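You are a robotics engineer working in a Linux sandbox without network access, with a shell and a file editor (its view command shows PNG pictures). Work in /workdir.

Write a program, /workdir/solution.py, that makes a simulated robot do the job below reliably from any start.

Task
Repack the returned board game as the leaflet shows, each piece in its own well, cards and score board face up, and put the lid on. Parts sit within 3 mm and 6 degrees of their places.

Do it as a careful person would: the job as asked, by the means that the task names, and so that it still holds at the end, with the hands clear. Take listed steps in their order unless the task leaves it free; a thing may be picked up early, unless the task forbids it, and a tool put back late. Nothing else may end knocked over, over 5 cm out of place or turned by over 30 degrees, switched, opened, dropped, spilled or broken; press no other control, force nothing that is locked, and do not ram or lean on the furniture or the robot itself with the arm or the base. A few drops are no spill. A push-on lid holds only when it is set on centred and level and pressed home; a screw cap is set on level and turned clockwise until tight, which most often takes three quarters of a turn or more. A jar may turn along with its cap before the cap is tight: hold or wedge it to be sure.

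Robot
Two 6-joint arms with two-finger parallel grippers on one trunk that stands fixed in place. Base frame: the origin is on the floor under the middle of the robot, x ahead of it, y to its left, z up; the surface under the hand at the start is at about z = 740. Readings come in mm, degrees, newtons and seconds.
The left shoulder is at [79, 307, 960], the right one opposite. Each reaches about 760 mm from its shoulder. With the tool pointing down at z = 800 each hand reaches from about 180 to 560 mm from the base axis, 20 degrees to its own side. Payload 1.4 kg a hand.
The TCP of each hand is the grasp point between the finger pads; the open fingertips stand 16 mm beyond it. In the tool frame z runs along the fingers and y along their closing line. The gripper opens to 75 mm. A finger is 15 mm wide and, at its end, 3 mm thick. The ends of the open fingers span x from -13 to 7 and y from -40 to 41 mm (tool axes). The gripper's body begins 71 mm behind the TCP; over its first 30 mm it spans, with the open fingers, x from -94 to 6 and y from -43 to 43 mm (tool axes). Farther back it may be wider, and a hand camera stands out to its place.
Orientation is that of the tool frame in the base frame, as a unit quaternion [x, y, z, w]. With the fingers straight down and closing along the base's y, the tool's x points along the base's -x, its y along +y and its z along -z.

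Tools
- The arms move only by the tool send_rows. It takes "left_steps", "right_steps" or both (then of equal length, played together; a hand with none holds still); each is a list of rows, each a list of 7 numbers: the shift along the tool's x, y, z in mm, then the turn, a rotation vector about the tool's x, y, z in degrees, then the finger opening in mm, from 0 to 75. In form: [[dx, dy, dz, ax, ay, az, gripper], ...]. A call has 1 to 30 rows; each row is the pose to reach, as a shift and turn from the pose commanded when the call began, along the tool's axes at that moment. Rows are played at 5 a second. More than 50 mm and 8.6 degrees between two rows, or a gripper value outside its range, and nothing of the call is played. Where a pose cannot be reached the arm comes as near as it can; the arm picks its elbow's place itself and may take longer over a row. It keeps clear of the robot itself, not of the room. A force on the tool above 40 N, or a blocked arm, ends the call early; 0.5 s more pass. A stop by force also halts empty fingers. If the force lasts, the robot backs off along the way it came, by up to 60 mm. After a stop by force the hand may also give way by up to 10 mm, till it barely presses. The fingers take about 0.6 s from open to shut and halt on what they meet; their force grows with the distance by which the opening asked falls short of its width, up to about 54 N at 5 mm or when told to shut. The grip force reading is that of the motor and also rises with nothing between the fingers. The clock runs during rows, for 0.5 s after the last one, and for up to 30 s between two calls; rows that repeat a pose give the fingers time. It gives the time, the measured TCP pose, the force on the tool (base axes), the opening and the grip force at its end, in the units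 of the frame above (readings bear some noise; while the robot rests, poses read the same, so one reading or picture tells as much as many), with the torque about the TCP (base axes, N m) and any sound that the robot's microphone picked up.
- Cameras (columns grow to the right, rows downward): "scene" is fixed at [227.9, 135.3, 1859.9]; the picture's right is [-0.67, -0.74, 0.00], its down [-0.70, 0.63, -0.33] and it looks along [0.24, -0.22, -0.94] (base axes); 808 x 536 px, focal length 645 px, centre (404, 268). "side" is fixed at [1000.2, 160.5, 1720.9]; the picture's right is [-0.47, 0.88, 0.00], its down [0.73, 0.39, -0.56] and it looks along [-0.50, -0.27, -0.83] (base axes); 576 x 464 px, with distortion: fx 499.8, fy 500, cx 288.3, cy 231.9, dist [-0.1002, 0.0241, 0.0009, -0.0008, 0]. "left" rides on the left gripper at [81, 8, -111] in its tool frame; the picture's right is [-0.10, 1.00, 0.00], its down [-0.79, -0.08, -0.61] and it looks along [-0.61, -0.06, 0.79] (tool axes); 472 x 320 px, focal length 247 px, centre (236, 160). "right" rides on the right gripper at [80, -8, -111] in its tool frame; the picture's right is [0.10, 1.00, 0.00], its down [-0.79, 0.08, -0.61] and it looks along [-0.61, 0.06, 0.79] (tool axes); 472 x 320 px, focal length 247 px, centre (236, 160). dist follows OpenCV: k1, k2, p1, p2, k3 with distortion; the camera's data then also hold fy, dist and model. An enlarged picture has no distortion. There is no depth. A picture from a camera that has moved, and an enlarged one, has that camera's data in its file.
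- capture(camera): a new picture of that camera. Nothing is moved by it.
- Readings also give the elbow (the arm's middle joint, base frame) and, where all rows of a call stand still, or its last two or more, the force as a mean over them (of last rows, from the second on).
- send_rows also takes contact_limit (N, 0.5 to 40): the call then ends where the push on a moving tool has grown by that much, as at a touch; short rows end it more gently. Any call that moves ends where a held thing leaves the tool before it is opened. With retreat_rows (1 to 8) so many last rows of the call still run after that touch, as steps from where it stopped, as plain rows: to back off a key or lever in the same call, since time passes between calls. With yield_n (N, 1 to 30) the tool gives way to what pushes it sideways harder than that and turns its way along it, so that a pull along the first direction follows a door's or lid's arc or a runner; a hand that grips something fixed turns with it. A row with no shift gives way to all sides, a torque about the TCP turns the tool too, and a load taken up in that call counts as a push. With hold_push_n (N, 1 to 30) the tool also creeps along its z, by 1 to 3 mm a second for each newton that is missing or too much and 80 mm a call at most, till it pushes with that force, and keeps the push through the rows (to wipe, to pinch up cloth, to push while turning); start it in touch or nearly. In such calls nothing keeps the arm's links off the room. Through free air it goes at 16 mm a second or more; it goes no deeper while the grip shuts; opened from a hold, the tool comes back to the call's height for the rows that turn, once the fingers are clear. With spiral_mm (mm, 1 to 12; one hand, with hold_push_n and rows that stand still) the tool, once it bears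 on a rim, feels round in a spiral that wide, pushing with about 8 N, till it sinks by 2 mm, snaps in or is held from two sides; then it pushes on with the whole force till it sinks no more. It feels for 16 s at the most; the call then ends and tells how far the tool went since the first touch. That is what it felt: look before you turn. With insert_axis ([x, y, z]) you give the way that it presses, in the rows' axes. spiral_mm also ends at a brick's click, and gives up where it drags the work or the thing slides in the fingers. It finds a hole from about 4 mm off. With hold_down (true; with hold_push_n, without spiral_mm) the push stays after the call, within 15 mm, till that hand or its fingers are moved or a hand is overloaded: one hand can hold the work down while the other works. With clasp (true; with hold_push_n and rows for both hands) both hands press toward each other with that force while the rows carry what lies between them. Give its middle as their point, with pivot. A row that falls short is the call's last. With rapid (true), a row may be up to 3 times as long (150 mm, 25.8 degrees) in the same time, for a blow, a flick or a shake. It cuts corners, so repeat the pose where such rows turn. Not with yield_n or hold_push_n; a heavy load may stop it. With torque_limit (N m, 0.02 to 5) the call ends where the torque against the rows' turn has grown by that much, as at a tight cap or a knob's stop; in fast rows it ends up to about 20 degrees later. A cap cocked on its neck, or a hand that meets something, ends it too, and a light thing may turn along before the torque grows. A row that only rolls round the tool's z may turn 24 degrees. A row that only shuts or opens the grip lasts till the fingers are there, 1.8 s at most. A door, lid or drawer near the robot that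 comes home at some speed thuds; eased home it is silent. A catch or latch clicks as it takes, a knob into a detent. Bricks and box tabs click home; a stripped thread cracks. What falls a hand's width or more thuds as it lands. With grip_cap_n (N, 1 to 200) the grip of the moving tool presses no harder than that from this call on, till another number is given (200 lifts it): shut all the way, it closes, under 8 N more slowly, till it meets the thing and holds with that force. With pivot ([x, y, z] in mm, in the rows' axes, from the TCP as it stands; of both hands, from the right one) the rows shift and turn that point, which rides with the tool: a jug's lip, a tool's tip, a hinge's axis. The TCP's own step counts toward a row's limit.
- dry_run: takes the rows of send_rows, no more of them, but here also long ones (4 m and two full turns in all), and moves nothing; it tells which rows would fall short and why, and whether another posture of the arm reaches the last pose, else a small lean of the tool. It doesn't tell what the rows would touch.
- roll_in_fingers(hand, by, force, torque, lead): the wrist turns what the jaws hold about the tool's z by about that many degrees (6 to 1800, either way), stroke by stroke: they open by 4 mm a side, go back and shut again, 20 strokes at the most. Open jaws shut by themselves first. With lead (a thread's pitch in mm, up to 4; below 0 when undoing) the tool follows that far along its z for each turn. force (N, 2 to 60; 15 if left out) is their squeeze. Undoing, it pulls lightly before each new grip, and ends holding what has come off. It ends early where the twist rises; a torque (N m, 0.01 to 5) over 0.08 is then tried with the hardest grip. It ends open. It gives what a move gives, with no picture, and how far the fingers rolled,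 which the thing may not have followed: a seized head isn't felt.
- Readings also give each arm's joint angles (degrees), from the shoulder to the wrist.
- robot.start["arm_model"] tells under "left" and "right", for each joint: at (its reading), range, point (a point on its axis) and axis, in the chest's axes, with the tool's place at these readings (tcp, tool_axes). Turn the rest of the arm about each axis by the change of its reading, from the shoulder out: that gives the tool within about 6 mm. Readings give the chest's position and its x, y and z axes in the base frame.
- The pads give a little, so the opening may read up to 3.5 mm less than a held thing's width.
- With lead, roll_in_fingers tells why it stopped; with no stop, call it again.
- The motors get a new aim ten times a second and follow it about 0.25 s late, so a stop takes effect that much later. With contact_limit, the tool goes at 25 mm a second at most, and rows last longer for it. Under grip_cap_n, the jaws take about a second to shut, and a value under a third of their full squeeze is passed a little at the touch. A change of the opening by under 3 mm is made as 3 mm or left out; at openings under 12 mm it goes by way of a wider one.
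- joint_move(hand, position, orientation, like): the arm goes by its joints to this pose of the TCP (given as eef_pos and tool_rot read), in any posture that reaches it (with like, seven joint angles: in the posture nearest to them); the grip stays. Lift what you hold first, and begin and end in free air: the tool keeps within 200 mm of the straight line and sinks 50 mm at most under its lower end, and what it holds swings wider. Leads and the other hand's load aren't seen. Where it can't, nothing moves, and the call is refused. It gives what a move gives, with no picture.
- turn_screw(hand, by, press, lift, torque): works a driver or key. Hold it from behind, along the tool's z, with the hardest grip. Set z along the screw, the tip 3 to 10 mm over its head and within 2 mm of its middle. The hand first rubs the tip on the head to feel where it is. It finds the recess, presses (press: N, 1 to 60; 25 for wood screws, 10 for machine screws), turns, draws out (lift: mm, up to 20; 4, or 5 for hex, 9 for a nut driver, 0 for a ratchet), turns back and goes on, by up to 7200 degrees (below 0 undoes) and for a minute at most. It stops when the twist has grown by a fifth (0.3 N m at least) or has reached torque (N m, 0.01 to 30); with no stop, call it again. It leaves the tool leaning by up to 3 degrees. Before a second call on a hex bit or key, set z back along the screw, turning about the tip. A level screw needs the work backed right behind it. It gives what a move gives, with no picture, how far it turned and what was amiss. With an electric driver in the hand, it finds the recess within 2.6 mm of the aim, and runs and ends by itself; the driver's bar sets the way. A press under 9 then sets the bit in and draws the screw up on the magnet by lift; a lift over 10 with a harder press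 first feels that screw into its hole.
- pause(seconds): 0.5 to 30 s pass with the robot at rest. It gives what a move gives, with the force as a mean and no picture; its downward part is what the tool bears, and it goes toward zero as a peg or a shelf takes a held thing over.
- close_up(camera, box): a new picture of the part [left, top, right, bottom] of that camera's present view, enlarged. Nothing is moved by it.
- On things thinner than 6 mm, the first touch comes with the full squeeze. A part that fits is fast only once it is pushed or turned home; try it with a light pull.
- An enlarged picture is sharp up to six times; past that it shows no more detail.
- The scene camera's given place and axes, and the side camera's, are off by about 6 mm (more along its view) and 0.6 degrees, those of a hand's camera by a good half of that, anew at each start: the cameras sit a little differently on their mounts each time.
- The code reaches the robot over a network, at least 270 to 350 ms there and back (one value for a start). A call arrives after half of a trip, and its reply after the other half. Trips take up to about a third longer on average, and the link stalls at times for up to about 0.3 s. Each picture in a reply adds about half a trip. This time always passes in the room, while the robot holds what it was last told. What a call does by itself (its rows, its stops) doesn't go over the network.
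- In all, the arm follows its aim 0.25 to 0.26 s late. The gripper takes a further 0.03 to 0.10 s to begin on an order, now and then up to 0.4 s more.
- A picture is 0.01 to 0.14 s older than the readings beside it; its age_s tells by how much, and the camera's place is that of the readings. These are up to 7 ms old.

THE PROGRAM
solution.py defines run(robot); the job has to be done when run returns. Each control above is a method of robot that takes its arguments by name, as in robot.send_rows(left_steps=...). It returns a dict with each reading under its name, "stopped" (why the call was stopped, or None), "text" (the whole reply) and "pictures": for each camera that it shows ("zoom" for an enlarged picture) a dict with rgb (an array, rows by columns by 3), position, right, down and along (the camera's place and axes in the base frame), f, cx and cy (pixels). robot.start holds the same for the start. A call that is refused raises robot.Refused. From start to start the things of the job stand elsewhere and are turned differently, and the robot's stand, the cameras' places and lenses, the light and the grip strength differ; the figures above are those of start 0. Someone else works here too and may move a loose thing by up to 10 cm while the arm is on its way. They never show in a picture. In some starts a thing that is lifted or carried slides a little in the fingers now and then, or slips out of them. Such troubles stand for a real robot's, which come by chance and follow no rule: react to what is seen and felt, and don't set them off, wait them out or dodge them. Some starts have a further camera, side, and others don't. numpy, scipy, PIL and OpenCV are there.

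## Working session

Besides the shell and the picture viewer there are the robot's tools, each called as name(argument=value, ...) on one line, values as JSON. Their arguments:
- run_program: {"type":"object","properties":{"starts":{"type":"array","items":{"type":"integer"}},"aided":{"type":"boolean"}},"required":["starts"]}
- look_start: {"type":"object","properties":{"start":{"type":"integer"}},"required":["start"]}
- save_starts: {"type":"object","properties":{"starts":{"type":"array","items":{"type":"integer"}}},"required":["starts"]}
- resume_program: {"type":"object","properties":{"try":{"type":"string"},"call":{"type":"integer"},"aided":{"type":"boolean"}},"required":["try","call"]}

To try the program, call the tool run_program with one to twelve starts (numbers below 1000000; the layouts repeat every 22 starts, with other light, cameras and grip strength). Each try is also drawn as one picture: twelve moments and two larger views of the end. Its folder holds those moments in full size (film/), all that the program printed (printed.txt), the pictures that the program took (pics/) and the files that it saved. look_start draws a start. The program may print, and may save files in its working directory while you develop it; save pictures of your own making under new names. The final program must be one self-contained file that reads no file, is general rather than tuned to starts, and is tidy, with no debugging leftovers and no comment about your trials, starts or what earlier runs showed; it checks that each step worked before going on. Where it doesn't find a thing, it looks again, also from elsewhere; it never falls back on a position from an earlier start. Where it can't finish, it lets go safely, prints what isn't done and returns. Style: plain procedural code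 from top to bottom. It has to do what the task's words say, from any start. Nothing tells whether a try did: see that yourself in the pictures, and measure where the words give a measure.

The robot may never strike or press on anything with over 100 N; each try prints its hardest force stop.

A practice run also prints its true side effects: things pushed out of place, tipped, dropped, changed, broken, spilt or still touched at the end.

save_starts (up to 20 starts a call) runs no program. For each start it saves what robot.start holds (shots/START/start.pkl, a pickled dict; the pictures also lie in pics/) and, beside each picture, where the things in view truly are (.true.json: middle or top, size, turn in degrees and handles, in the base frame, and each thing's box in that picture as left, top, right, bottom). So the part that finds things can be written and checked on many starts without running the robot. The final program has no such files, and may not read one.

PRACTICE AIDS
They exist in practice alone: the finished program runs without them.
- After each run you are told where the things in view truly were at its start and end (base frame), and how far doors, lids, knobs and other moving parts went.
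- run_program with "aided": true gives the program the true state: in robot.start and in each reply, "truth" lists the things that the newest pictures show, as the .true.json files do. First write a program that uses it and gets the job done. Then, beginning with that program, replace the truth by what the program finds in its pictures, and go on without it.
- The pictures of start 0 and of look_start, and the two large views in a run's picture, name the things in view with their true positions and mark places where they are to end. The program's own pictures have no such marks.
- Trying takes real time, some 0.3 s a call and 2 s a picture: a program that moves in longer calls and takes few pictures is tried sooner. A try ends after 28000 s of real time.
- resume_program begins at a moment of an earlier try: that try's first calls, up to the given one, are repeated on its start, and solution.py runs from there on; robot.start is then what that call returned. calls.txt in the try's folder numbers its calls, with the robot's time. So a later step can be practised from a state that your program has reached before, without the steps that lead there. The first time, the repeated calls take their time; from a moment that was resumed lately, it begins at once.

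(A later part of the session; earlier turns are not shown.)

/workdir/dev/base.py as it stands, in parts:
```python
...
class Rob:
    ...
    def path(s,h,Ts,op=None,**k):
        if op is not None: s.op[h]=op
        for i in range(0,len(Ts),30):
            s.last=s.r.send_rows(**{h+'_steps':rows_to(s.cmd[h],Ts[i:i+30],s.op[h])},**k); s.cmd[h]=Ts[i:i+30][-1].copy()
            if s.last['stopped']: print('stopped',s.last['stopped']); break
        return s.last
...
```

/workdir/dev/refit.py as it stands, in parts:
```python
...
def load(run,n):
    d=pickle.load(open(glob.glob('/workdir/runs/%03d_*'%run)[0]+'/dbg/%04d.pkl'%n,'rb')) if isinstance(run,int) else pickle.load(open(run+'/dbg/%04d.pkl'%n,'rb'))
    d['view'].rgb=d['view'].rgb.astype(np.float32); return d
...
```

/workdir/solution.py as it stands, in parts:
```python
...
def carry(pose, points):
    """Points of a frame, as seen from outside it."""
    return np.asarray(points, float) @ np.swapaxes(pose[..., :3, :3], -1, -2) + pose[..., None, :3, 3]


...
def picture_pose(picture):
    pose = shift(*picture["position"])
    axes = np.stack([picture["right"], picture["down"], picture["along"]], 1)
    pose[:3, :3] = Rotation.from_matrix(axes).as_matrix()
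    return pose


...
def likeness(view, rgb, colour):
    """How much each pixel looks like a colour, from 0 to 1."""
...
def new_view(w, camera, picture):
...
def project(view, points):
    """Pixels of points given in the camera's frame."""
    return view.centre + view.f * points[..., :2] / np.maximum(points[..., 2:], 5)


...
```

View /workdir/v/a.png

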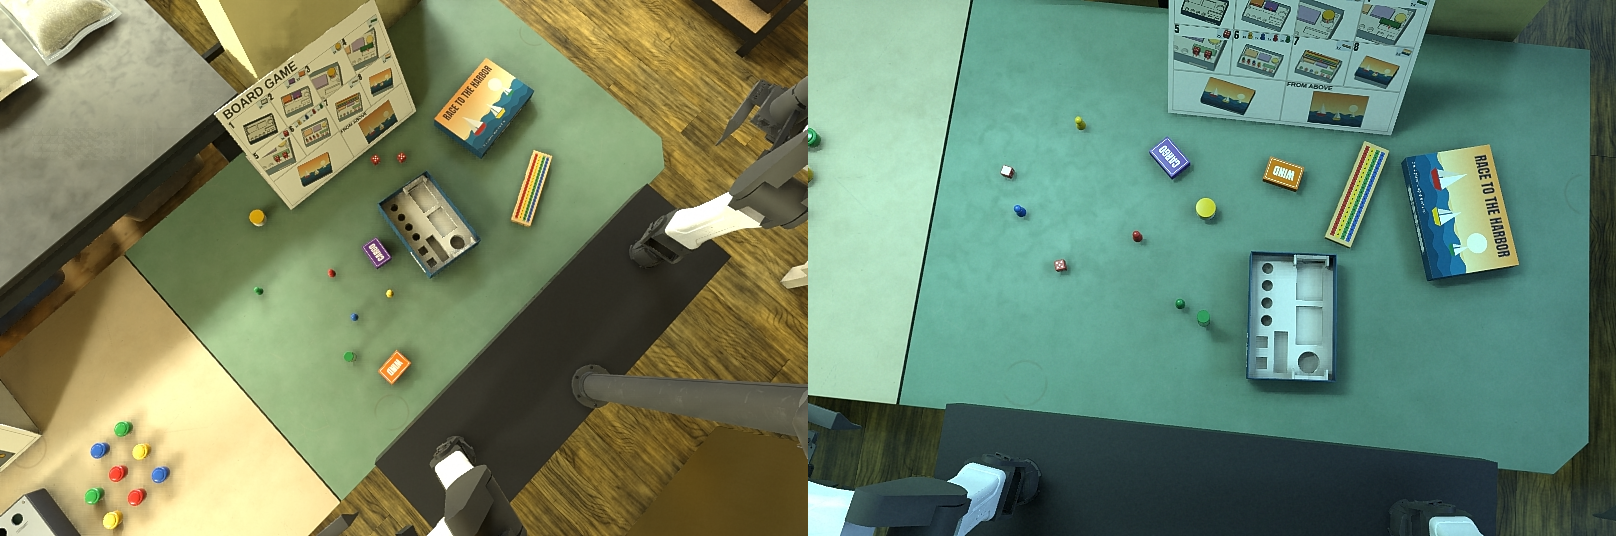

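```bash
cd /workdir && cat src/p4_sight.py
```

```text
# ---------------------------------------------------------------- pictures

# Hue and its tolerance in degrees, and the saturations between which a colour comes to count.
COLOURS = {"red": (-10, 22, 0.2, 0.4), "orange": (-58, 16, 0.15, 0.35), "yellow": (-85, 13, 0.3, 0.55),
           "tan": (-68, 24, 0.1, 0.22), "green": (-147, 22, 0.4, 0.56), "teal": (160, 26, 0.15, 0.3),
           "blue": (136, 24, 0.2, 0.4), "purple": (61, 32, 0.07, 0.2)}
MAT_TINT, MAT_FROM_WHITE = np.array([-0.15, -0.29]), np.array([-0.21, -0.16])
# How red, green and blue change outwards across each kind of edge of the box.
BOX_CUES = np.array([[0.5, 0.5, 0], [-0.8, 0, 0.3], [-0.8, 0, 0.3], [0.7, 0.3, -0.6], [0.7, 0.3, -0.8]])


def chroma(rgb):
    logs = np.log(rgb + 8)
    return logs[..., ::2] - logs[..., 1:2]


def likeness(view, rgb, colour):
    """How much each pixel looks like a colour, from 0 to 1."""
    from_mat = chroma(rgb) - view.tint
    tone = from_mat + MAT_FROM_WHITE
    saturation, level = norm(tone, axis=-1), rgb[..., 1] / view.level
    if colour == "mat":
        return ramp(norm(from_mat, axis=-1), 0.2, 0.11)
    if colour == "mint":
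        pale = ramp(norm(tone - 1.4 * MAT_FROM_WHITE, axis=-1), 0.26, 0.18) * ramp(level, 1.1, 1.22)
        return np.maximum(pale, likeness(view, rgb, "green"))
    if colour == "white":
        return ramp(saturation, 0.24, 0.16) * ramp(level, 1.05, 1.3)
    if colour == "grey":
        return ramp(saturation, 0.22, 0.14) * ramp(level, 0.2, 0.35)
    if colour == "dark":
        return ramp(saturation, 0.4, 0.25) * ramp(level, 0.75, 0.55) * ramp(norm(from_mat, axis=-1), 0.08, 0.16)
    hue, tolerance, faint, clear = COLOURS[colour]
    off = np.abs(wrapped(np.arctan2(tone[..., 1], tone[..., 0]) - hue * DEG)) / DEG
    return ramp(saturation, faint, clear) * ramp(off, 1.4 * tolerance, 0.8 * tolerance)


def new_view(w, camera, picture):
    rgb = cv2.GaussianBlur(np.asarray(picture["rgb"], np.float32), (0, 0), 0.7)
    view = Record(camera=camera, rgb=rgb, f=picture["f"], centre=np.array([picture["cx"], picture["cy"]]),
                  size=np.array(rgb.shape[1::-1]), joints=None)
    if camera in HANDS:
        joints = joints_for(camera, picture_pose(picture) @ inv(w.arms[camera].mount))
        view.joints = joints if np.isfinite(joints).all() else w.arms[camera].joints
        note_joints(w, camera, view.joints)
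    sample = rgb[::4, ::4]
    tones = chroma(sample)
    mat = (norm(tones - MAT_TINT, axis=-1) < 0.17) & (sample[..., 1] > 50)
    if mat.mean() > 0.15:
        w.tints[camera] = np.median(tones[mat], 0), np.median(sample[mat, 1])
    view.tint, view.level = w.tints.get(camera, (MAT_TINT, 125.0))
    return view


def take_view(w, camera):
    return new_view(w, camera, w.robot.capture(camera=camera)["pictures"][camera])


def project(view, points):
    """Pixels of points given in the camera's frame."""
    return view.centre + view.f * points[..., :2] / np.maximum(points[..., 2:], 5)


def take_close_view(w, camera, points, margin):
    """An enlarged picture of the points and a margin in mm around them."""
    first = w.robot.start["pictures"][camera]
    size = np.array(first["rgb"].shape[1::-1])
    local = carry(inv(camera_belief(w, camera)[0]), points)
    pixels = project(Record(f=first["f"], centre=np.array([first["cx"], first["cy"]])), local)
    low, high = np.clip(pixels.min(0), 0, size), np.clip(pixels.max(0), 0, size)
    share = max(1 / 6, ((high - low + 2 * margin * first["f"] / max(local[:, 2].mean(), 50)) / size).max())
    if share > 0.85:
        return take_view(w, camera)
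    corner = np.clip((low + high - share * size) / 2, 0, size * (1 - share))
    reply = w.robot.close_up(camera=camera, box=np.r_[corner, corner + share * size].tolist())
    return new_view(w, camera, reply["pictures"]["zoom"])


def view_of(w, camera, thing, margin=8.0):
    return take_close_view(w, camera, carry(pose_of(w, thing), np.vstack([p for p, _ in thing.parts])), margin)


def sample(view, pixels):
    flat = (pixels.reshape(len(pixels), -1, 2) - 0.5).astype(np.float32)
    rgb = cv2.remap(view.rgb, flat, None, cv2.INTER_LINEAR, borderMode=cv2.BORDER_REPLICATE)
    return rgb.reshape(pixels.shape[:-1] + (3,))


def hull(pixels):
    """The indices of the corners of a convex outline, and the outward normals of its sides."""
    order = cv2.convexHull(pixels.astype(np.float32), returnPoints=False).ravel()
    sides = np.roll(pixels[order], -1, 0) - pixels[order]
    return order, sides[:, ::-1] * (1, -1) / (norm(sides, axis=1)[:, None] + 1e-9)


def outside(pixels, outline):
    """How far pixels lie outside the convex outline of other pixels; below 0 inside it."""
    order, normals = hull(outline)
    return (pixels @ normals.T - (outline[order] * normals).sum(1)).max(-1)


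def hand_outlines(w, view):
    """The outlines of the hands and arms that may hide something in a picture."""
    to_camera = inv(camera_belief(w, view.camera)[0])
    outlines = []
    for hand, arm in w.arms.items():
        if hand == view.camera or not (arm.parked or view.camera in HANDS):
            pieces = hand_pieces(arm.width)
            if hand != view.camera:
                links = inv(tool_at(hand, arm.joints)) @ link_poses(hand, arm.joints)
                pieces += [block(140, 120, 220) + (-56, 0, -210), block(100, 40, 40) + (50, 0, -118),
                           carry(links[1], block(80, 100, 330) + (0, 0, 132)),
                           carry(links[2], block(320, 80, 90) + (122, 0, 50))]
            outlines += [project(view, carry(to_camera @ tool_pose(w, hand), piece)) for piece in pieces]
    return outlines


def in_sight(view, pixels, outlines, margin):
    free = ((pixels > margin) & (pixels < view.size - margin)).all(-1)
    for outline in outlines:
        free &= outside(pixels, outline) > margin
    return free


def solids_of(w, things):
    """The blocks that make up things, as pairs of a pose and half sizes."""
    return [(pose @ shift(*middle), half) for thing in things if thing.found
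            for pose in [pose_of(w, thing)] for middle, half in thing.solids]


def blocked(points, eye, solids):
    """Which points are hidden from an eye by solids."""
    hidden = np.zeros(len(points), bool)
    for pose, half in solids:
        local = carry(inv(pose), np.vstack([points, eye]))
        ray = local[-1] - local[:-1] + 1e-9
        a, b = (0.2 - half - local[:-1]) / ray, (half - 0.2 - local[:-1]) / ray
        enter, leave = np.minimum(a, b).max(1), np.maximum(a, b).min(1)
        hidden |= (leave > np.maximum(enter, 0)) & (enter < 1)
    return hidden


# ---------------------------------------------------------------- matching coloured shapes

def match(w, view, thing, poses, reach, facing=False, from_above=False, ground="mat"):
    """Slides a thing's coloured shape over a picture, level or facing the camera, by up to reach.

    The poses share one place. Gives the best few pairs of a score from 0 to 1 and a pose.
    """
    camera = camera_belief(w, view.camera)[0]
    plane = shift(*poses[0][:3, 3])
    if facing:
        plane[:3, :3] = camera[:3, :3]
    else:
        plane[2, 3] = extent(thing, poses[0])[1][2] - thing.size.min() / 5
    eye = np.array([0, 0, 1e5]) if from_above else (inv(plane) @ camera)[:3, 3]
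    cell = np.sqrt(thing.size[:2].prod()) / (9 if from_above else 24)
    cell = min(cell, 6.0 if from_above else 2.5)
    marks = [(points, colour) for points, colour in thing.marks if np.ptp(points[:, 0]) > 3 * cell]
    # Much else is grey, so a grey part tells only against the mat, and with the coloured part beside it.
    pale = any(colour == "grey" for _, colour in thing.parts)
    colours = [colour for colour in dict.fromkeys(colour for _, colour in thing.parts + marks)
               if colour and not (pale and colour == "grey" and ground != "mat")]
    shapes = []
    for pose in poses:
        parts = sorted(thing.parts, key=lambda part: -norm(carry(pose, part[0]).mean(0) - camera[:3, 3]))
        local = [(carry(inv(plane) @ pose, points), colour) for points, colour in parts + marks]
        shapes.append([((eye + (p - eye) * eye[2] / (eye[2] - p[:, 2:]))[:, :2] / cell, colour) for p, colour in local])
    gap, ring = (1.5, 3.5) if from_above else (1, 5)
    half = int(min(max(np.abs(p).max() for shape in shapes for p, _ in shape), 120) + ring + 1)
    moves = (np.broadcast_to(reach, 2) / cell).astype(int) + 1
    grid = np.meshgrid(*[np.arange(-half - m, half + m + 1) * cell for m in moves], [0.0])
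    points = carry(inv(camera) @ plane, np.stack(grid, -1)[:, :, 0])
    pixels = project(view, points)
    seen = in_sight(view, pixels, hand_outlines(w, view), 1) & (points[..., 2] > 20)
    if from_above:
        rgb = sample(view, pixels)
        view = Record(tint=view.tint, level=cv2.medianBlur(rgb[..., 1].astype(np.uint8), 41) + 1.0)
    else:
        blur = 0.4 * cell * view.f / norm(eye)
        rgb = sample(Record(rgb=cv2.GaussianBlur(view.rgb, (0, 0), blur)), pixels)
    glare = 0.5 * likeness(view, rgb, "white")
    layers = [likeness(view, rgb, colour) for colour in colours]
    backdrop = (1 - np.max(layers, 0)) * (likeness(view, rgb, "mat") if ground == "mat" else 1)
    layers = [np.maximum(layer, glare) for layer in layers]

    def total(layer, mask):
        return cv2.matchTemplate((layer * seen).astype(np.float32), mask.astype(np.float32), cv2.TM_CCORR)

    scores = []
    for shape in shapes:
        labels = np.zeros((2 * half + 1, 2 * half + 1), np.uint8)
        for outline, colour in shape:
            corners = cv2.convexHull(np.round((outline + half) * 16).astype(np.int32))
            if colour:
                cv2.fillConvexPoly(labels, corners, 1 + colours.index(colour) if colour in colours else 255, shift=4)
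            else:
                labels[(cv2.fillConvexPoly(labels * 0, corners, 1, shift=4) > 0) & (labels == 0)] = 255
        body = (labels > 0) & (labels < 255)
        distance = cv2.distanceTransform((labels == 0).astype(np.uint8), cv2.DIST_L2, 3)
        rim = (distance > gap) & (distance <= ring)
        inner = sum(total(layer, labels == 1 + k) for k, layer in enumerate(layers))
        if pale:
            area = np.maximum(total(1, labels == 1), 0.5 * np.sum(labels == 1))
            inner *= ramp((total(layers[0], labels == 1) + 2) / (area + 2), 0, 0.4)
        scores.append(inner / np.maximum(total(1, body), 0.4 * body.sum() + 1)
                      * total(backdrop, rim) / np.maximum(total(1, rim), 0.3 * rim.sum()))
    best, which = np.max(scores, 0), np.argmax(scores, 0)
    matches = []
    for _ in range(4):
        row, column = np.unravel_index(best.argmax(), best.shape)
        move = plane[:3, :2] @ (np.array([column, row]) - moves) * cell
        matches.append((float(best[row, column]), shift(*move) @ poses[which[row, column]]))
        cv2.circle(best, (int(column), int(row)), int(thing.size[:2].min() / cell), 0, -1)
    return matches


# ---------------------------------------------------------------- fitting edges

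def shows_top(view, pose, pixels_per_mm=2):
    """Whether a picture shows the print on a thing's top clearly."""
    distance = norm(pose[:3, 3])
    return view.f > pixels_per_mm * distance and -pose[:3, 2] @ pose[:3, 3] > 0.45 * distance


def outline_points(view, thing, pose):
    """Points on a thing's outline in its own frame, their outward normals in the picture, and their parts."""
    outlines = [project(view, carry(pose, points)) for points, _ in thing.parts + thing.lines]
    sharp = shows_top(view, pose, 2 if thing.size.max() < 100 else 0.8)
    if thing.die:
        # Glare may wash the pips out.
        rgb = sample(view, project(view, carry(pose, BETWEEN_PIPS))[None])
        sharp = sharp and (likeness(view, rgb, "red") + likeness(view, rgb, "mat")).mean() > 0.3
    spacing = max(2.0, 0.06 * np.sqrt(thing.size[:2].prod()) * view.f / max(norm(pose[:3, 3]), 120) / 2)
    found = []
    for k, ((points, colour), outline) in enumerate(zip(thing.parts + thing.lines * int(sharp), outlines)):
        if colour is None:
            continue
        order, normals = hull(outline)
        ahead = np.roll(order, -1)
        ends = np.r_[0, np.cumsum(norm(outline[ahead] - outline[order], axis=1))]
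        places = np.interp(np.linspace(0, ends[-1], int(np.clip(ends[-1] / spacing, 8, 500)), endpoint=False) + 0.5,
                           ends, np.arange(len(ends)))
        side = np.minimum(places.astype(int), len(order) - 1)
        samples = points[order[side]] + (places - side)[:, None] * (points[ahead[side]] - points[order[side]])
        pixels, keep = project(view, carry(pose, samples)), np.ones(len(samples), bool)
        if thing.die and thing.holder and len(thing.lines) > 3 and sharp:
            keep &= samples[:, 2] > 6
        for j, (other, other_colour) in enumerate(thing.parts):
            nearer = norm(carry(pose, other).mean(0)) < norm(carry(pose, points).mean(0))
            if j != k < len(thing.parts) and (nearer or other_colour == colour):
                keep &= outside(pixels, outlines[j]) > -0.3
        found.append((samples[keep], normals[side[keep]], np.full(keep.sum(), k)))
    return [np.concatenate(column) for column in zip(*found)]


def box_points(view, box, pose):
    """The same for the edges of the box that stand out from where it is seen, with their kinds."""
    eye, points, out, kinds = inv(pose)[:3, 3], box.edges[:, :3], box.edges[:, 3:], box.kinds
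    facing = ((eye - points) * out).sum(1) > 0
    keep = np.where((kinds == 1) | (kinds == 3), ~facing, facing | (kinds == 0))
    behind = points + (points - eye) * ((BOX_TOP - INSERT_TOP) / max(eye[2] - BOX_TOP, 1))
    keep &= (kinds != 2) | (np.abs(behind[:, :2]) < (BOX_X - 4, BOX_Y - 4)).all(1)
    keep &= ~blocked(points, eye, [(shift(*middle), half) for middle, half in box.solids])
    points, out = points[keep], out[keep]
    pixels = project(view, carry(pose, points))
    along = project(view, carry(pose, points + 0.5 * np.cross((0, 0, 1), out))) - pixels
    normals = along[:, ::-1] * (1, -1) / (norm(along, axis=1)[:, None] + 1e-9)
    normals *= np.sign(((project(view, carry(pose, points + 0.5 * out)) - pixels) * normals).sum(1))[:, None]
    return points, normals, kinds[keep]


def edge_offsets(view, thing, pixels, normals, kinds, reach):
    """How far along its normal each point's edge lies, and how clear that edge is, from 0 to 1."""
    places = np.arange(-reach - 3, reach + 3.01, 0.5)
    line = pixels[:, None] + places[:, None] * normals[:, None]
    across = (normals[:, ::-1] * (1, -1))[:, None]
    profile = sum(sample(view, line + k * across) for k in (-1, 0, 1)) / 3
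    inner, outer = profile[:, 4:-8] + 12, profile[:, 8:-4] + 12
    change, places = 2 * (outer - inner) / (outer + inner), places[6:-6]
    if thing.name == "box":
        strength = (change * BOX_CUES[kinds][:, None]).sum(-1)
    else:
        colours = np.array([colour for _, colour in thing.parts + thing.lines])[kinds]
        own, printed = np.zeros(profile.shape[:2]), colours == "white"
        for colour in set(colours):
            own[colours == colour] = likeness(view, profile[colours == colour], colour)
        for colour in {colour for _, colour in thing.marks} | ({"white"} if thing.name else set()):
            own = np.maximum(own, 0.6 * likeness(view, profile, colour))
        gate = np.clip(own[:, :-12] - own[:, 12:], 0, 1)
        strength = norm(change - 0.6 * change.mean(-1, keepdims=True), axis=-1) * (0.2 + 0.8 * gate)
        within, beyond = inner.min(-1), outer.min(-1)
        whiteness = ramp(within / inner.max(-1), 0.35, 0.6)
        strength[printed] = (2 * (within - beyond) / (within + beyond) * whiteness)[printed]
    rows = np.arange(len(pixels))
    rank = np.minimum(strength, 0.3 + 0.2 * strength) * np.exp(-0.5 * (places / reach) ** 2)
    at = np.clip(rank.argmax(1), 1, len(places) - 2)
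    clear = ramp(strength[rows, at], 0.04, 0.18)
    slope = ((outer - inner) * (change / (outer + inner))[rows, at][:, None]).sum(-1)
    for _ in range(4):
        at = np.clip(at - 1 + np.argmax([slope[rows, at + k] for k in (-1, 0, 1)], 0), 1, len(places) - 2)
    before, peak, after = (slope[rows, at + k] for k in (-1, 0, 1))
    crest = np.clip(0.5 * (before - after) / np.minimum(before - 2 * peak + after, -1e-9), -1, 1)
    return places[at] + 0.5 * crest, clear


def fit(w, view, thing, start=None, reach=2.5, need=0.45, surprise=np.inf):
    """Fits a thing's edges to a picture, looking up to reach mm aside, and gives the share that fits.

    The filter learns from it if that share is as large as needed. A fit that lies more spreads from what
    was expected than the surprise allows counts as none. The thing's support is the number of points that fit.
    """
    camera, by_camera = camera_belief(w, view.camera)
    world, by_thing = belief(w, thing.name, thing.holder)
    expected = inv(camera) @ world
    slope = by_thing - adjoint(inv(expected)) @ by_camera
    prior = slope @ w.cov @ slope.T + np.diag(spread(0.08, 0.05) ** 2)
    pose = expected if start is None else inv(camera) @ start
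    scale = view.f / max(norm(pose[:3, 3]), 120)
    outlines = hand_outlines(w, view) if thing.name else []
    solids = solids_of(w, [other for other in w.things if other is not thing and thing.name])
    tolerance, stride = max(1.0, 0.3 * scale), max(1.0, scale / 4)
    for pixels_aside in np.geomspace(max(reach * scale, 4), max(0.6 * scale, 2.5), 5):
        points, normals, kinds = (box_points if thing.name == "box" else outline_points)(view, thing, pose)
        local = carry(pose, points)
        pixels = project(view, local)
        keep = in_sight(view, pixels, outlines, max(3, scale)) & (local[:, 2] > 20)
        keep &= ~blocked(carry(camera, local), camera[:3, 3], solids)
        if thing.name == "lid":
            # Its lower edge does not show against the walls of the box, which have the same colour.
            walls = solids_of(w, [w.box])[1:]
            keep &= (points[:, 2] > 1 - LID_SIZE[2] / 2) | ~blocked(carry(camera, 2 * local), camera[:3, 3], walls)
        if keep.sum() < 12:
            thing.support = 0
            return 0.0
        points, normals, pixels, kinds = points[keep], normals[keep], pixels[keep], kinds[keep]
        offsets, clear = edge_offsets(view, thing, pixels, normals * stride, kinds, pixels_aside / stride)
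        targets, bias = (pixels * normals).sum(1) + offsets * stride, 0
        for _ in range(3):
            local = carry(pose, points)
            errors = targets - (project(view, local) * normals).sum(1)
            pull = np.c_[normals, -(normals * local[:, :2]).sum(1) / local[:, 2]] * view.f / local[:, 2:] @ pose[:3, :3]
            rows = np.c_[pull, np.cross(points, pull)]
            weights = clear / (1 + (4 * (errors - bias) / pixels_aside) ** 2)
            weights = weights * min(1, 40 / len(points)) / (0.4 * tolerance) ** 2
            # Glare and blur shift all edges of one kind alike, so such a shift says little about the pose.
            members = (kinds[:, None] == np.arange(kinds.max() + 1)) * weights[:, None]
            means = (members / (members.sum(0) + (0.4 * tolerance) ** -2)).T
            bias, telling = (means @ errors)[kinds], (rows - (means @ rows)[kinds]).T * weights
            information, away = telling @ rows, as_step(inv(expected) @ pose)
            pose = pose @ as_pose(np.linalg.solve(information + inv(prior), telling @ errors - inv(prior) @ away))
    errors -= bias
    step = as_step(inv(expected) @ pose)
    thing.support = np.sum((np.abs(errors) < tolerance) & (clear > 0.3)) * (step @ inv(prior) @ step < surprise ** 2)
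    share = thing.support / len(points)
    dbg_fit(w, view, thing, locals())  #DBG
    if share >= need:
        learn(w, slope, prior, step, information)
    return share
```

```bash
cd /workdir && ls dev; cat dev/sweep.py; sed -n 1,200p src/p2_things.py
```

```text
__pycache__
base.py
bias.py
boxviews.pkl
build.py
dbg.py
e.py
exp.py
exp_clasp.py
exp_die.py
exp_fric.py
exp_pull.py
f.sh
fake.py
far.py
fit1.pkl
fr.py
fr2.py
fr3.py
geo1.py
h18.py
jt.py
kin0.py
kin1.pkl
lay.py
layouts.pkl
leaf.py
leaflets.pkl
log.sh
looks.py
m.sh
mont.py
o1.py
o2.py
o3.py
o4.py
o5.py
o6.py
o7.py
o8.py
o9.py
pic.py
plot.py
r1.py
r2.py
r3.py
r4.py
refit.py
rep.py
run_a.py
run_b.py
seat.py
st.py
stop.py
sweep.py
t1.py
t2.py
t3.py
t4.py
t5.py
t6.py
tab.py
truecam.pkl
truecam.py
tt.py
vis0.py
x.py
import sys,pickle,time; sys.path[:0]=['/workdir']; sys.path.append('/workdir/dev')
from solution import *
import solution as S, lay
S._D.save=False
S.dbg_fit=lambda *a:0
class Fake:
    def __init__(s,st): s.start=st
    def capture(s,camera): return s.start
    def close_up(s,camera,box):
        p=dict(s.start['pictures'][camera]); H,W=p['rgb'].shape[:2]; k=W/(box[2]-box[0])
        M=np.array([[k,0,(0.5-box[0])*k-.5],[0,k,(0.5-box[1])*k-.5]])
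        p['rgb']=cv2.warpAffine(np.asarray(p['rgb']),M,(W,H),flags=cv2.INTER_CUBIC,borderMode=cv2.BORDER_REPLICATE)
        p['f']*=k; p['cx']=(p['cx']-box[0])*k; p['cy']=(p['cy']-box[1])*k
        return {'pictures':{'zoom':p}}
for s in range(*map(int,sys.argv[1:])):
    st=pickle.load(open(f'/workdir/shots/{s}/start.pkl','rb')); w=new_world(Fake(st)); t0=time.time()
    w.overview=take_view(w,'scene'); big=[w.box,w.lid,w.pieces[-1]]; search(w,w.overview,big)
    L=lay.LAY[s%22]; out=[]
    for t in big:
        key=t.name.split()[-1]; c=[x for x in L if x['name'].endswith(key)]
        if t.found:
            d=min(norm(np.array(x['centre'])[:2]-pose_of(w,t)[:2,3]) for x in c)
            if d>38 or pose_of(w,t)[2,2]<.9: out.append('FALSE %s %s'%(t.name,pose_of(w,t)[:3,3].round()))
        else:
            hid=[not in_sight(w.overview,project(w.overview,carry(inv(w.value['scene']),np.array([x['centre']],float))),hand_outlines(w,w.overview),3+t.size.max()/4)[0] for x in c]
            if not any(hid): out.append('miss '+t.name)
    if out: print(s,out,flush=True)
# ---------------------------------------------------------------- the game

BOX_X, BOX_Y, BOX_TOP, WALL = 110.0, 75.0, 48.0, 2.0
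INSERT_TOP, FENCE_TOP, WELL_GAP = 22.0, 45.0, 1.2
LID_SIZE = np.array([226.0, 156, 32])
EVERY_WAY, LYING, UPSIDE_DOWN = turn(Z, around(24)), turn(Y, 90 * DEG), turn(Y, 180 * DEG)
PIP_SPOTS = np.array([(4.14 * i, 4.14 * j, 9) for i in (-1, 0, 1) for j in (-1, 0, 1)])
BETWEEN_PIPS = PIP_SPOTS[[0, 2, 6, 8]] * (0.5, 0.5, 1)


def block(x, y, z, rounding=0.0):
    """The corner points of a block about the origin."""
    corners = np.array([(i, j, k) for i in (-1, 1) for j in (-1, 1) for k in (-1, 1)])
    if not rounding:
        return corners * (x / 2, y / 2, z / 2)
    ways = np.array([(i, j, k) for i in range(3) for j in range(3) for k in range(3)][1:], float)
    ways = np.unique(np.round(ways / norm(ways, axis=1)[:, None], 3), axis=0)
    return (corners[:, None] * (np.array([x, y, z]) / 2 - rounding + rounding * ways)).reshape(-1, 3)


def lathe(profile):
    """The points of a round body, from pairs of radius and height."""
    angles = around(40)
    return np.vstack([np.c_[r * np.cos(angles), r * np.sin(angles), np.full(40, z)] for r, z in profile])


def new_thing(name, size, parts, **more):
    """Parts are convex and make the outline; marks are flat colours, and lines printed frames, on top of them.

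    Rests are the ways in which the thing lies on a table, turns the ways in which it looks the same.
    A grip is the tool's pose in the thing's frame with the width between the pads. The swivel tells by how many
    degrees the thing may tip sideways between the pads.
    """
    size = np.array(size, float)
    thing = Record(name=name, size=size, parts=parts, marks=[], lines=[], solids=[(np.zeros(3), size / 2)],
                   rests=[shift(z=size[2] / 2)], turns=np.eye(4)[None], grips=[], seat=None, rim=INSERT_TOP,
                   die=False, swivel=0.7, found=False, holder=None, packed=False, perched=False, doubted=False,
                   width=0, tries=0, failures=0, alarms=0, support=0)
    thing.__dict__.update(more)
    thing.round = len(thing.turns) >= len(EVERY_WAY)
    return thing


def grips(height, widths, tilts=(-20, -10, 0, 10, 20, 32, 42, 49, 54.5, 58.5)):
    """Grips with the pads at a height, for each pair of yaw and width and each tilt."""
    return [(shift(z=height) @ turn(Z, yaw * DEG) @ turn(Y, -tilt * DEG) @ DOWN @ shift(*-PAD), width)
            for yaw, width in widths for tilt in tilts]


def lying_grips(height, width, tilts):
    """Grips on a round thing that lies on its side, with the pads just above its axis."""
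    return [(shift(-2.7) @ pose, width) for pose, width in grips(height, [(0, width)], tilts)]


def new_cards(colour, x):
    return new_thing(colour + " card pack", (66, 45, 18), [(block(66, 45, 18, 0.8), colour)], seat=shift(x, 32, 23),
                     lines=[(block(60.2, 39.2, 3.6, 1.8) * (1, 1, 0) + (0, 0, 9), "white")],
                     turns=turn(Z, around(2)), grips=grips(5, [(0, 45), (90, 66)]))


def new_tub():
    parts = [(lathe([(18, 5.6), (18, 11.8), (16.8, 13)]), "yellow"),
             (lathe([(17, -13), (17.8, -12), (17.8, 5.6)]), "grey")]
    from_below = [(UPSIDE_DOWN @ pose, width) for pose, width in grips(7, [(0, 36)], (0, 30, 55))]
    return new_thing("tub", (36, 36, 26), parts, seat=shift(78, 32, 19), turns=EVERY_WAY,
                     rests=[shift(z=13), raised(LYING, 18), raised(UPSIDE_DOWN, 13)],
                     grips=grips(9.5, [(0, 36)]) + lying_grips(2, 36, (66, 90, 114, 135)) + from_below)


def new_timer():
    caps = [(lathe([(11, 28 * s), (11, 34.3 * s), (10.3, 35 * s)]), "mint") for s in (1, -1)]
    sideways = lying_grips(0, 21, (70, 80, 90, 100, 110, 122, 134, 144))
    return new_thing("timer", (22, 22, 70), caps + [(lathe([(10, -28), (10, 28)]), None)],
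                     rests=[shift(z=35), raised(LYING, 11)], seat=shift(62, -17, 20.3) @ LYING,
                     turns=np.concatenate([EVERY_WAY, EVERY_WAY @ UPSIDE_DOWN]),
                     grips=grips(0, [(0, 21)], (54, 58)) + grips(20, [(0, 21)]) + sideways)


def pips(spots):
    return [(lathe([(1.62, 0)]) + spot, "white") for spot in spots]


def new_die(name, x):
    return new_thing(name, (18, 18, 18), [(block(18, 18, 18, 1.7), "red")], seat=shift(x, -50, 22),
                     turns=turn(Z, around(4)), grips=grips(6, [(0, 18)]),
                     marks=pips(PIP_SPOTS[::2]), die=True)


def new_pawn(colour, x):
    head = [(7 * np.sin(a), 8.6 - 7.4 * np.cos(a)) for a in np.linspace(0.3, np.pi, 12)]
    profiles = [[(8.8, -16), (9, -12), (8.4, -10.5), (6.4, -7)], [(6.4, -7), (5.1, -3)], [(5.1, -3), (4.4, 4)], head]
    from_below = [(UPSIDE_DOWN @ pose, width) for pose, width in grips(13, [(0, 18)], (-15, 0, 20, 42, 55))]
    return new_thing(colour + " pawn", (18, 18, 32), [(lathe(p), colour) for p in profiles], seat=shift(x, -43, 21),
                     rests=[shift(z=16), raised(turn(Y, 96 * DEG), 7.6)], turns=EVERY_WAY, swivel=9,
                     grips=grips(9, [(0, 14)]) + lying_grips(8.6, 14, (67, 80, 96, 112, 128, 144)) + from_below)


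def new_board():
    stripes = [(block(184, 7, 0) + (0, y, 6), colour)
               for y, colour in ((15, "red"), (5, "yellow"), (-5, "green"), (-15, "blue"))]
    return new_thing("score board", (200, 50, 12), [(block(200, 50, 12, 1.4), "tan")], marks=stripes,
                     lines=[stripes[0], stripes[3]], seat=shift(0, 32, 38), rim=FENCE_TOP,
                     grips=grips(3.5, [(0, 50), (180, 50)]))


def new_lid():
    marks = [(block(226, 84, 0) + (0, 36, 16), "tan"), (block(226, 72, 0) + (0, -42, 16), "teal")]
    return new_thing("lid", LID_SIZE, [(block(*LID_SIZE), "teal"), (block(226, 156, 0) + (0, 0, 16), "tan")],
                     marks=marks, seat=shift(z=BOX_TOP + WALL - LID_SIZE[2] / 2), rim=BOX_TOP)


def box_walls(thickness):
    """The blocks that stand above the insert: the walls, made thick outwards, and the fence of the score board."""
    half, walls = thickness / 2, []
    for s in (1, -1):
        walls += [((s * (BOX_X - WALL + half), 0, BOX_TOP / 2), (half, BOX_Y, BOX_TOP / 2)),
                  ((0, s * (BOX_Y - WALL + half), BOX_TOP / 2), (BOX_X, half, BOX_TOP / 2)),
                  ((s * 104, 32, 34), (3, 31, 12)),
                  ((s * 98, 3.8, 34), (8, 2.6, 12)), ((s * 98, 60.2, 34), (8, 2.6, 12))]
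    return np.array(walls, float)


def new_box():
    """The box's frame lies in the middle of its floor, y towards the wells of the cards."""
    insert = np.array([(0, 0, INSERT_TOP / 2), (BOX_X - WALL, BOX_Y - WALL, INSERT_TOP / 2)])
    shell = block(2 * BOX_X, 2 * BOX_Y, BOX_TOP) + (0, 0, BOX_TOP / 2)
    walls = [(x, s * (BOX_Y - 1), 0) for s in (1, -1) for x in (-60, 0, 60)]
    walls += [(s * (BOX_X - 1), -35, 90) for s in (1, -1)]
    pinches = [(shift(x, y) @ pose, width) for x, y, yaw in walls
               for pose, width in grips(38, [(yaw, WALL), (yaw + 180, WALL)], (-15, 0, 15, 30, 45))]
    return new_thing("box", (2 * BOX_X, 2 * BOX_Y, BOX_TOP), [(shell, "teal")], rests=[np.eye(4)], grips=pinches,
                     solids=[insert, *box_walls(WALL)])


def new_pieces():
    """What goes into the box, in the leaflet's order."""
    pawns = [new_pawn(colour, x) for colour, x in (("green", -85), ("red", -54), ("blue", -23), ("yellow", 8))]
    return [new_cards("orange", -64), new_cards("purple", 14), new_tub(), new_timer(),
            new_die("first die", 46), new_die("second die", 82), *pawns, new_board()]


def nearest_turn(thing, pose, like):
    """Of the poses in which a thing looks just as it does at one, that which is turned most like another."""
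    poses = pose @ thing.turns
    return poses[np.argmax((poses[:, :3, :3] * like[:3, :3]).sum((1, 2)))]


def extent(thing, pose):
    """The least and the greatest coordinates of a thing at a pose."""
    points = carry(pose, np.vstack([points for points, _ in thing.parts]))
    return points.min(0), points.max(0)


def rectangle_edge(x, y, z, half_x, half_y):
    """Points round a level rectangle, each with its outward direction."""
    rows = []
    for out, along, depth, length in (((1, 0), (0, 1), half_x, half_y), ((0, 1), (1, 0), half_y, half_x)):
        places = np.linspace(3 - length, length - 3, int(length / 2) + 1)
        rows += [(x + s * depth * out[0] + t * along[0], y + s * depth * out[1] + t * along[1], z,
                  s * out[0], s * out[1], 0) for s in (1, -1) for t in places]
    return np.array(rows)


def box_edges(pieces):
    """Edge points of the box, and their kinds: 0 a well's rim, 1 the wall's foot inside,
    2 and 3 the wall's top inside and outside, 4 the wall's foot outside."""
    wells = []
    for piece in pieces[:-1]:
        low, high = extent(piece, piece.seat)
        (x, y, _), (half_x, half_y, _) = (low + high) / 2, (high - low) / 2 + WELL_GAP
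        if piece.round and piece.seat[2, 2] > 0.5:
            angles = around(int(2 * half_x) + 4)
            out = np.c_[np.cos(angles), np.sin(angles), 0 * angles]
            wells.append(np.c_[out * half_x + (x, y, INSERT_TOP), out])
        else:
            wells.append(rectangle_edge(x, y, INSERT_TOP, half_x, half_y))
    groups = [np.vstack(wells)] + [rectangle_edge(0, 0, z, BOX_X - inset, BOX_Y - inset)
                                   for z, inset in ((INSERT_TOP, WALL), (BOX_TOP, WALL), (BOX_TOP, 0), (0, 0))]
    return np.vstack(groups), np.concatenate([np.full(len(group), k) for k, group in enumerate(groups)])
```

```bash
cd /workdir && cat runs/068_start149/pics/000_scene.json | head -c 600; echo; cat > dev/tint.py <<'E'
import sys,glob,json,re; sys.path[:0]=['/workdir']
import numpy as np,cv2
def chroma(rgb):
    l=np.log(rgb+8); return l[...,::2]-l[...,1:2]
seen={}
for d in sorted(glob.glob('/workdir/runs/*_start*'))+sorted(glob.glob('/workdir/shots/*')):
    s=int(re.findall(r'(\d+)$',d)[0])
    if s in seen: continue
    fs=[sorted(glob.glob(f'{d}/pics/000_{c}.png')) for c in('scene','left','right')]
    if not all(fs): continue
    seen[s]=d
G=np.stack(np.meshgrid(np.arange(250,700,8.),np.arange(-500,500,8.),[740.]),-1).reshape(-1,3)
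rows=[]
for s,d in sorted(seen.items()):
    for c in('scene','left','right'):
        j=json.load(open(f'{d}/pics/000_{c}.json')); im=cv2.GaussianBlur(cv2.imread(f'{d}/pics/000_{c}.png')[...,::-1].astype(np.float32),(0,0),.7)
        R=np.array([j['right'],j['down'],j['along']]); L=(G-j['position'])@R.T
        p=(L[:,:2]/L[:,2:]*j['f']+(j['cx'],j['cy'])); ok=(L[:,2]>0)&(p>1).all(1)&(p<np.array(im.shape[1::-1])-1).all(1)
        v=im[p[ok,1].astype(int),p[ok,0].astype(int)]; t=chroma(v)
        m=np.median(t,0)
        for _ in range(5): m=np.median(t[np.linalg.norm(t-m,axis=1)<.12],0) if (np.linalg.norm(t-m,axis=1)<.12).any() else m
        k=np.linalg.norm(t-m,axis=1)<.12
        rows.append((s,c,*m,np.median(v[k,1]),k.mean()))
import pickle; pickle.dump((seen,rows),open('/workdir/dev/tints.pkl','wb'))
A=np.array([r[2:] for r in rows]); print(len(rows),A.mean(0),A.std(0),A.min(0),A.max(0))
d=np.linalg.norm(A[:,:2]-(-.15,-.29),axis=1)
for i in np.argsort(-d)[:25]: print(rows[i][:2],np.round(A[i],2),round(d[i],2))
E
python dev/tint.py
```

```text
{"position": [230.4, 21.7, 1934.5], "right": [0.1043, -0.9945, 0.0], "down": [-0.9799, -0.1027, -0.1711], "along": [0.1701, 0.0178, -0.9853], "f": 669.8, "cx": 404.0, "cy": 268.0, "age_s": 0.089}
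354 [ -0.15011858  -0.28676531 147.1508719    0.64822476] [ 0.03634194  0.03352038 19.50308264  0.06911175] [-0.46581888 -0.38093042 97.43559265  0.48835997] [-4.99668121e-02 -1.01371527e-01  2.07313889e+02  8.07017544e-01]
(149, 'scene') [-4.7000e-01 -1.0000e-01  1.6125e+02  7.2000e-01] 0.37
(131, 'right') [ -0.27  -0.22 154.83   0.63] 0.14
(32, 'scene') [-5.0000e-02 -3.6000e-01  1.3238e+02  7.4000e-01] 0.12
(33, 'left') [-7.0000e-02 -3.8000e-01  1.3644e+02  5.5000e-01] 0.12
(3, 'right') [ -0.2   -0.18 157.64   0.57] 0.12
(19, 'left') [ -0.26  -0.29 110.69   0.76] 0.11
(24, 'right') [ -0.24  -0.24 148.87   0.62] 0.1
(1019, 'scene') [ -0.23  -0.23 157.46   0.69] 0.1
(3, 'scene') [ -0.19  -0.2  173.34   0.75] 0.1
(125, 'right') [ -0.18  -0.19 156.87   0.62] 0.1
(45, 'scene') [ -0.22  -0.22 144.25   0.76] 0.1
(1018, 'right') [-8.0000e-02 -3.6000e-01  1.4633e+02  6.9000e-01] 0.1
(1016, 'scene') [-7.0000e-02 -3.5000e-01  1.6208e+02  6.4000e-01] 0.1
(24, 'left') [-7.0000e-02 -3.4000e-01  1.3669e+02  6.5000e-01] 0.09
(112, 'scene') [-1.0000e-01 -3.7000e-01  1.4826e+02  7.2000e-01] 0.09
(125, 'scene') [ -0.2   -0.21 142.77   0.74] 0.09
(45, 'left') [ -0.19  -0.21 159.72   0.77] 0.09
(34, 'scene') [-7.0000e-02 -3.3000e-01  1.2032e+02  7.1000e-01] 0.09
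(149, 'left') [ -0.23  -0.26 125.89   0.74] 0.09
(117, 'left') [-9.0000e-02 -3.4000e-01  1.2593e+02  7.2000e-01] 0.08
(146, 'right') [-8.0000e-02 -3.2000e-01  1.2913e+02  6.1000e-01] 0.08
(1004, 'left') [-9.0000e-02 -3.4000e-01  1.8086e+02  5.5000e-01] 0.08
(50, 'scene') [ -0.21  -0.24 160.55   0.73] 0.08
(5, 'left') [-8.0000e-02 -3.3000e-01  1.0506e+02  5.1000e-01] 0.08
(125, 'left') [ -0.15  -0.21 103.85   0.56] 0.08
```

```bash
cd /workdir && cat > dev/lk.py <<'E'
import sys,glob,json; sys.path[:0]=['/workdir']
from solution import *
def load(f):
    j=json.load(open(f[:-3]+'json')); j['rgb']=cv2.imread(f)[...,::-1].copy(); return j
d,names,pt=sys.argv[1],sys.argv[2].split(','),np.array(eval(sys.argv[3]),float)
rows=[]
for n in names:
    p=load(glob.glob(f'/workdir/runs/{d}/pics/{n}*.png')[0]); w=Record(tints={})
    v=new_view(w,'scene',p); px=project(v,carry(inv(picture_pose(p)),pt[None]))[0].astype(int); print(n,px,v.tint,v.level)
    r=int(70*v.f/norm(pt-p['position']))
    c=v.rgb[max(0,px[1]-r):px[1]+r,max(0,px[0]-r):px[0]+r]
    t=[c[...,::-1]]+[np.repeat(likeness(v,c,k)[...,None],3,2)*255 for k in('mat','red','white')]
    t.append(np.dstack([128+(chroma(c)-v.tint)[...,1]*300,c[...,0]*0+128,128+(chroma(c)-v.tint)[...,0]*300]))
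    rows.append(np.hstack([cv2.resize(np.clip(x,0,255).astype(np.uint8),(280,280),interpolation=cv2.INTER_NEAREST) for x in t]))
    q=c[::max(1,r//4),::max(1,r//4)]; print(np.round((chroma(q)-v.tint).transpose(2,0,1),2))
cv2.imwrite('/workdir/v/a.png',np.vstack(rows))
E
python dev/lk.py 068_start145 003_scene "[660,-85,750]"; ls runs/068_start145/pics/*.png | sed -n 40,75p | xargs -n1 basename | tr '\n' ' '
```

```text
003_scene [388 159] [-0.16 -0.32] 155.5521
[[[ 0.23  0.26  0.29  0.07  0.18  0.01  0.01  0.02  0.01]
  [ 0.2  -0.1   0.16  0.16  0.01  0.01  0.02  0.02  0.  ]
  [ 0.21  0.21  0.09  0.01  0.02  0.02  0.01  0.02  0.01]
  [ 0.2   0.02  0.01  0.02  0.01  0.02  0.04  0.08  0.02]
  [ 0.01  0.03  0.68  0.21  0.03  0.02  0.85  0.83  0.02]
  [ 0.02  0.01  0.83  0.12  0.02  0.02  0.08  0.05  0.02]
  [ 0.02  0.01  0.02  0.03  0.02  0.03  0.02  0.01  0.01]
  [ 0.03  0.02  0.02  0.02  0.02  0.02  0.03  0.   -0.01]
  [ 0.02  0.01  0.01  0.02  0.01 -0.    0.   -0.01  0.02]]

 [[-0.01 -0.21  0.17  0.01  0.06 -0.13 -0.13 -0.14 -0.15]
  [ 0.02  0.13  0.03 -0.01 -0.14 -0.16 -0.15 -0.16 -0.15]
  [ 0.02  0.02 -0.21 -0.15 -0.16 -0.16 -0.17 -0.16 -0.16]
  [ 0.03 -0.17 -0.16 -0.17 -0.18 -0.17 -0.17 -0.17 -0.16]
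  [-0.14 -0.15 -0.   -0.18 -0.17 -0.16 -0.07 -0.09 -0.16]
  [-0.15 -0.16 -0.22 -0.14 -0.16 -0.15 -0.16 -0.12 -0.14]
  [-0.16 -0.16 -0.15 -0.15 -0.16 -0.15 -0.15 -0.15 -0.15]
  [-0.14 -0.16 -0.16 -0.15 -0.15 -0.15 -0.14 -0.16 -0.16]
  [-0.16 -0.16 -0.15 -0.15 -0.15 -0.15 -0.14 -0.13  0.1 ]]]
090_zoom.png 093_right.png 094_zoom.png 099_left.png 100_zoom.png 101_zoom.png 106_right.png 107_zoom.png 108_zoom.png 109_zoom.png 110_zoom.png 115_left.png 116_zoom.png 119_left.png 120_zoom.png 121_left.png 122_zoom.png 125_zoom.png 126_zoom.png 134_right.png 135_zoom.png 136_right.png 137_zoom.png 141_zoom.png 142_zoom.png 143_right.png 144_zoom.png 147_right.png 148_zoom.png 152_right.png 153_zoom.png 156_right.png 157_zoom.png 161_right.png 164_right.png 165_zoom.png 
```

View /workdir/v/a.png

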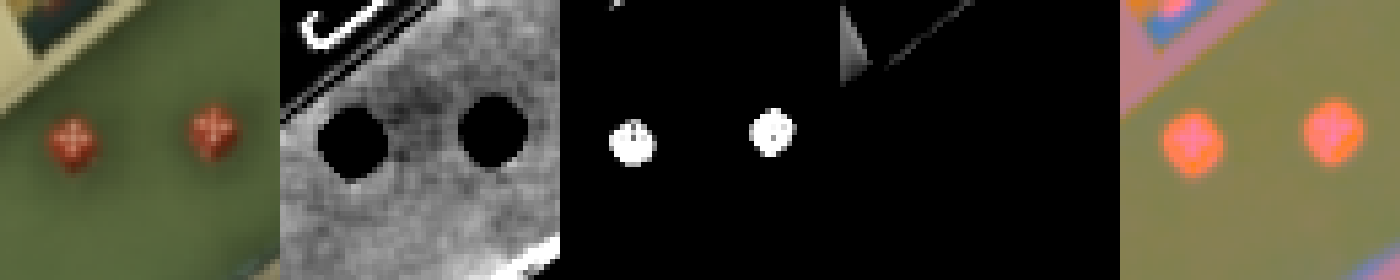

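```bash
cd /workdir && cat > dev/tint2.py <<'E'
import sys,glob,json,re,pickle; sys.path[:0]=['/workdir']
import numpy as np,cv2
def chroma(rgb):
    l=np.log(rgb+8); return l[...,::2]-l[...,1:2]
seen,rows=pickle.load(open('/workdir/dev/tints.pkl','rb'))
T={(r[0],r[1]):np.array(r[2:4]) for r in rows}
G=np.stack(np.meshgrid(np.arange(250,720,4.),np.arange(-500,500,4.),[740.],indexing='ij'),-1)[:,:,0]
out=[];tiles=[]
for s,d in sorted(seen.items()):
    c='scene'
    j=json.load(open(f'{d}/pics/000_{c}.json')); im=cv2.GaussianBlur(cv2.imread(f'{d}/pics/000_{c}.png')[...,::-1].astype(np.float32),(0,0),1)
    R=np.array([j['right'],j['down'],j['along']]); L=(G-j['position'])@R.T
    p=(L[...,:2]/L[...,2:]*j['f']+(j['cx'],j['cy'])).astype(np.float32)
    v=cv2.remap(im,p,None,cv2.INTER_LINEAR); t=chroma(v)-T[s,c]
    sm=cv2.blur(t,(9,9)); var=np.sqrt(np.maximum(cv2.blur(t*t,(9,9))-sm*sm,0).sum(-1))
    ok=(var<.025)&(v[...,1]>40)&(np.abs(t[...,0])<.15)&(np.linalg.norm(t-(.21,.16),axis=-1)>.13)&(np.linalg.norm(t,axis=-1)<.45)
    n=np.linalg.norm(sm,axis=-1)*ok; q=np.sort(n.ravel())[-100]; k=n>=q
    out.append((s,q,*np.median(sm[k],0),np.median(v[k,1])/np.median(v[ok,1])))
    tiles.append(v[::-1,::-1,::-1])
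A=np.array(out); o=np.argsort(-A[:,1]); np.set_printoptions(suppress=True,precision=2)
print(A[o[:24]]); print(np.percentile(A[:,1],[50,75,90]))
cv2.imwrite('/workdir/v/a.png',np.vstack([np.hstack([tiles[i] for i in o[r*5:r*5+5]]) for r in range(4)]))
E
python dev/tint2.py
```

```text
[[1016.      0.32    0.14    0.3     1.44]
 [  39.      0.32    0.14    0.28    1.55]
 [1004.      0.3     0.13    0.27    1.49]
 [1011.      0.3     0.13    0.28    1.52]
 [  54.      0.3     0.1     0.29    1.48]
 [1002.      0.29    0.09    0.28    1.37]
 [  28.      0.29    0.13    0.26    1.49]
 [ 130.      0.28    0.11    0.27    1.46]
 [ 143.      0.16    0.03   -0.16    0.62]
 [ 145.      0.15    0.02   -0.15    0.62]
 [  23.      0.13    0.02   -0.15    0.49]
 [ 125.      0.13    0.02   -0.13    0.63]
 [ 137.      0.11    0.04   -0.12    0.6 ]
 [ 135.      0.11    0.01   -0.11    0.81]
 [  21.      0.1     0.01   -0.11    0.57]
 [  13.      0.09    0.02   -0.1     0.63]
 [1015.      0.09    0.01   -0.09    0.79]
 [   3.      0.08    0.     -0.09    0.79]
 [1006.      0.08    0.02   -0.08    0.69]
 [ 155.      0.08    0.02    0.08    1.04]
 [  10.      0.08   -0.     -0.08    0.76]
 [  35.      0.08   -0.05   -0.06    0.6 ]
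 [ 120.      0.08   -0.08    0.02    0.6 ]
 [  40.      0.08   -0.08   -0.03    0.62]]
[0.06 0.07 0.12][ WARN:0@2.705] global loadsave.cpp:1063 imwrite_ Unsupported depth image for selected encoder is fallbacked to CV_8U.
```

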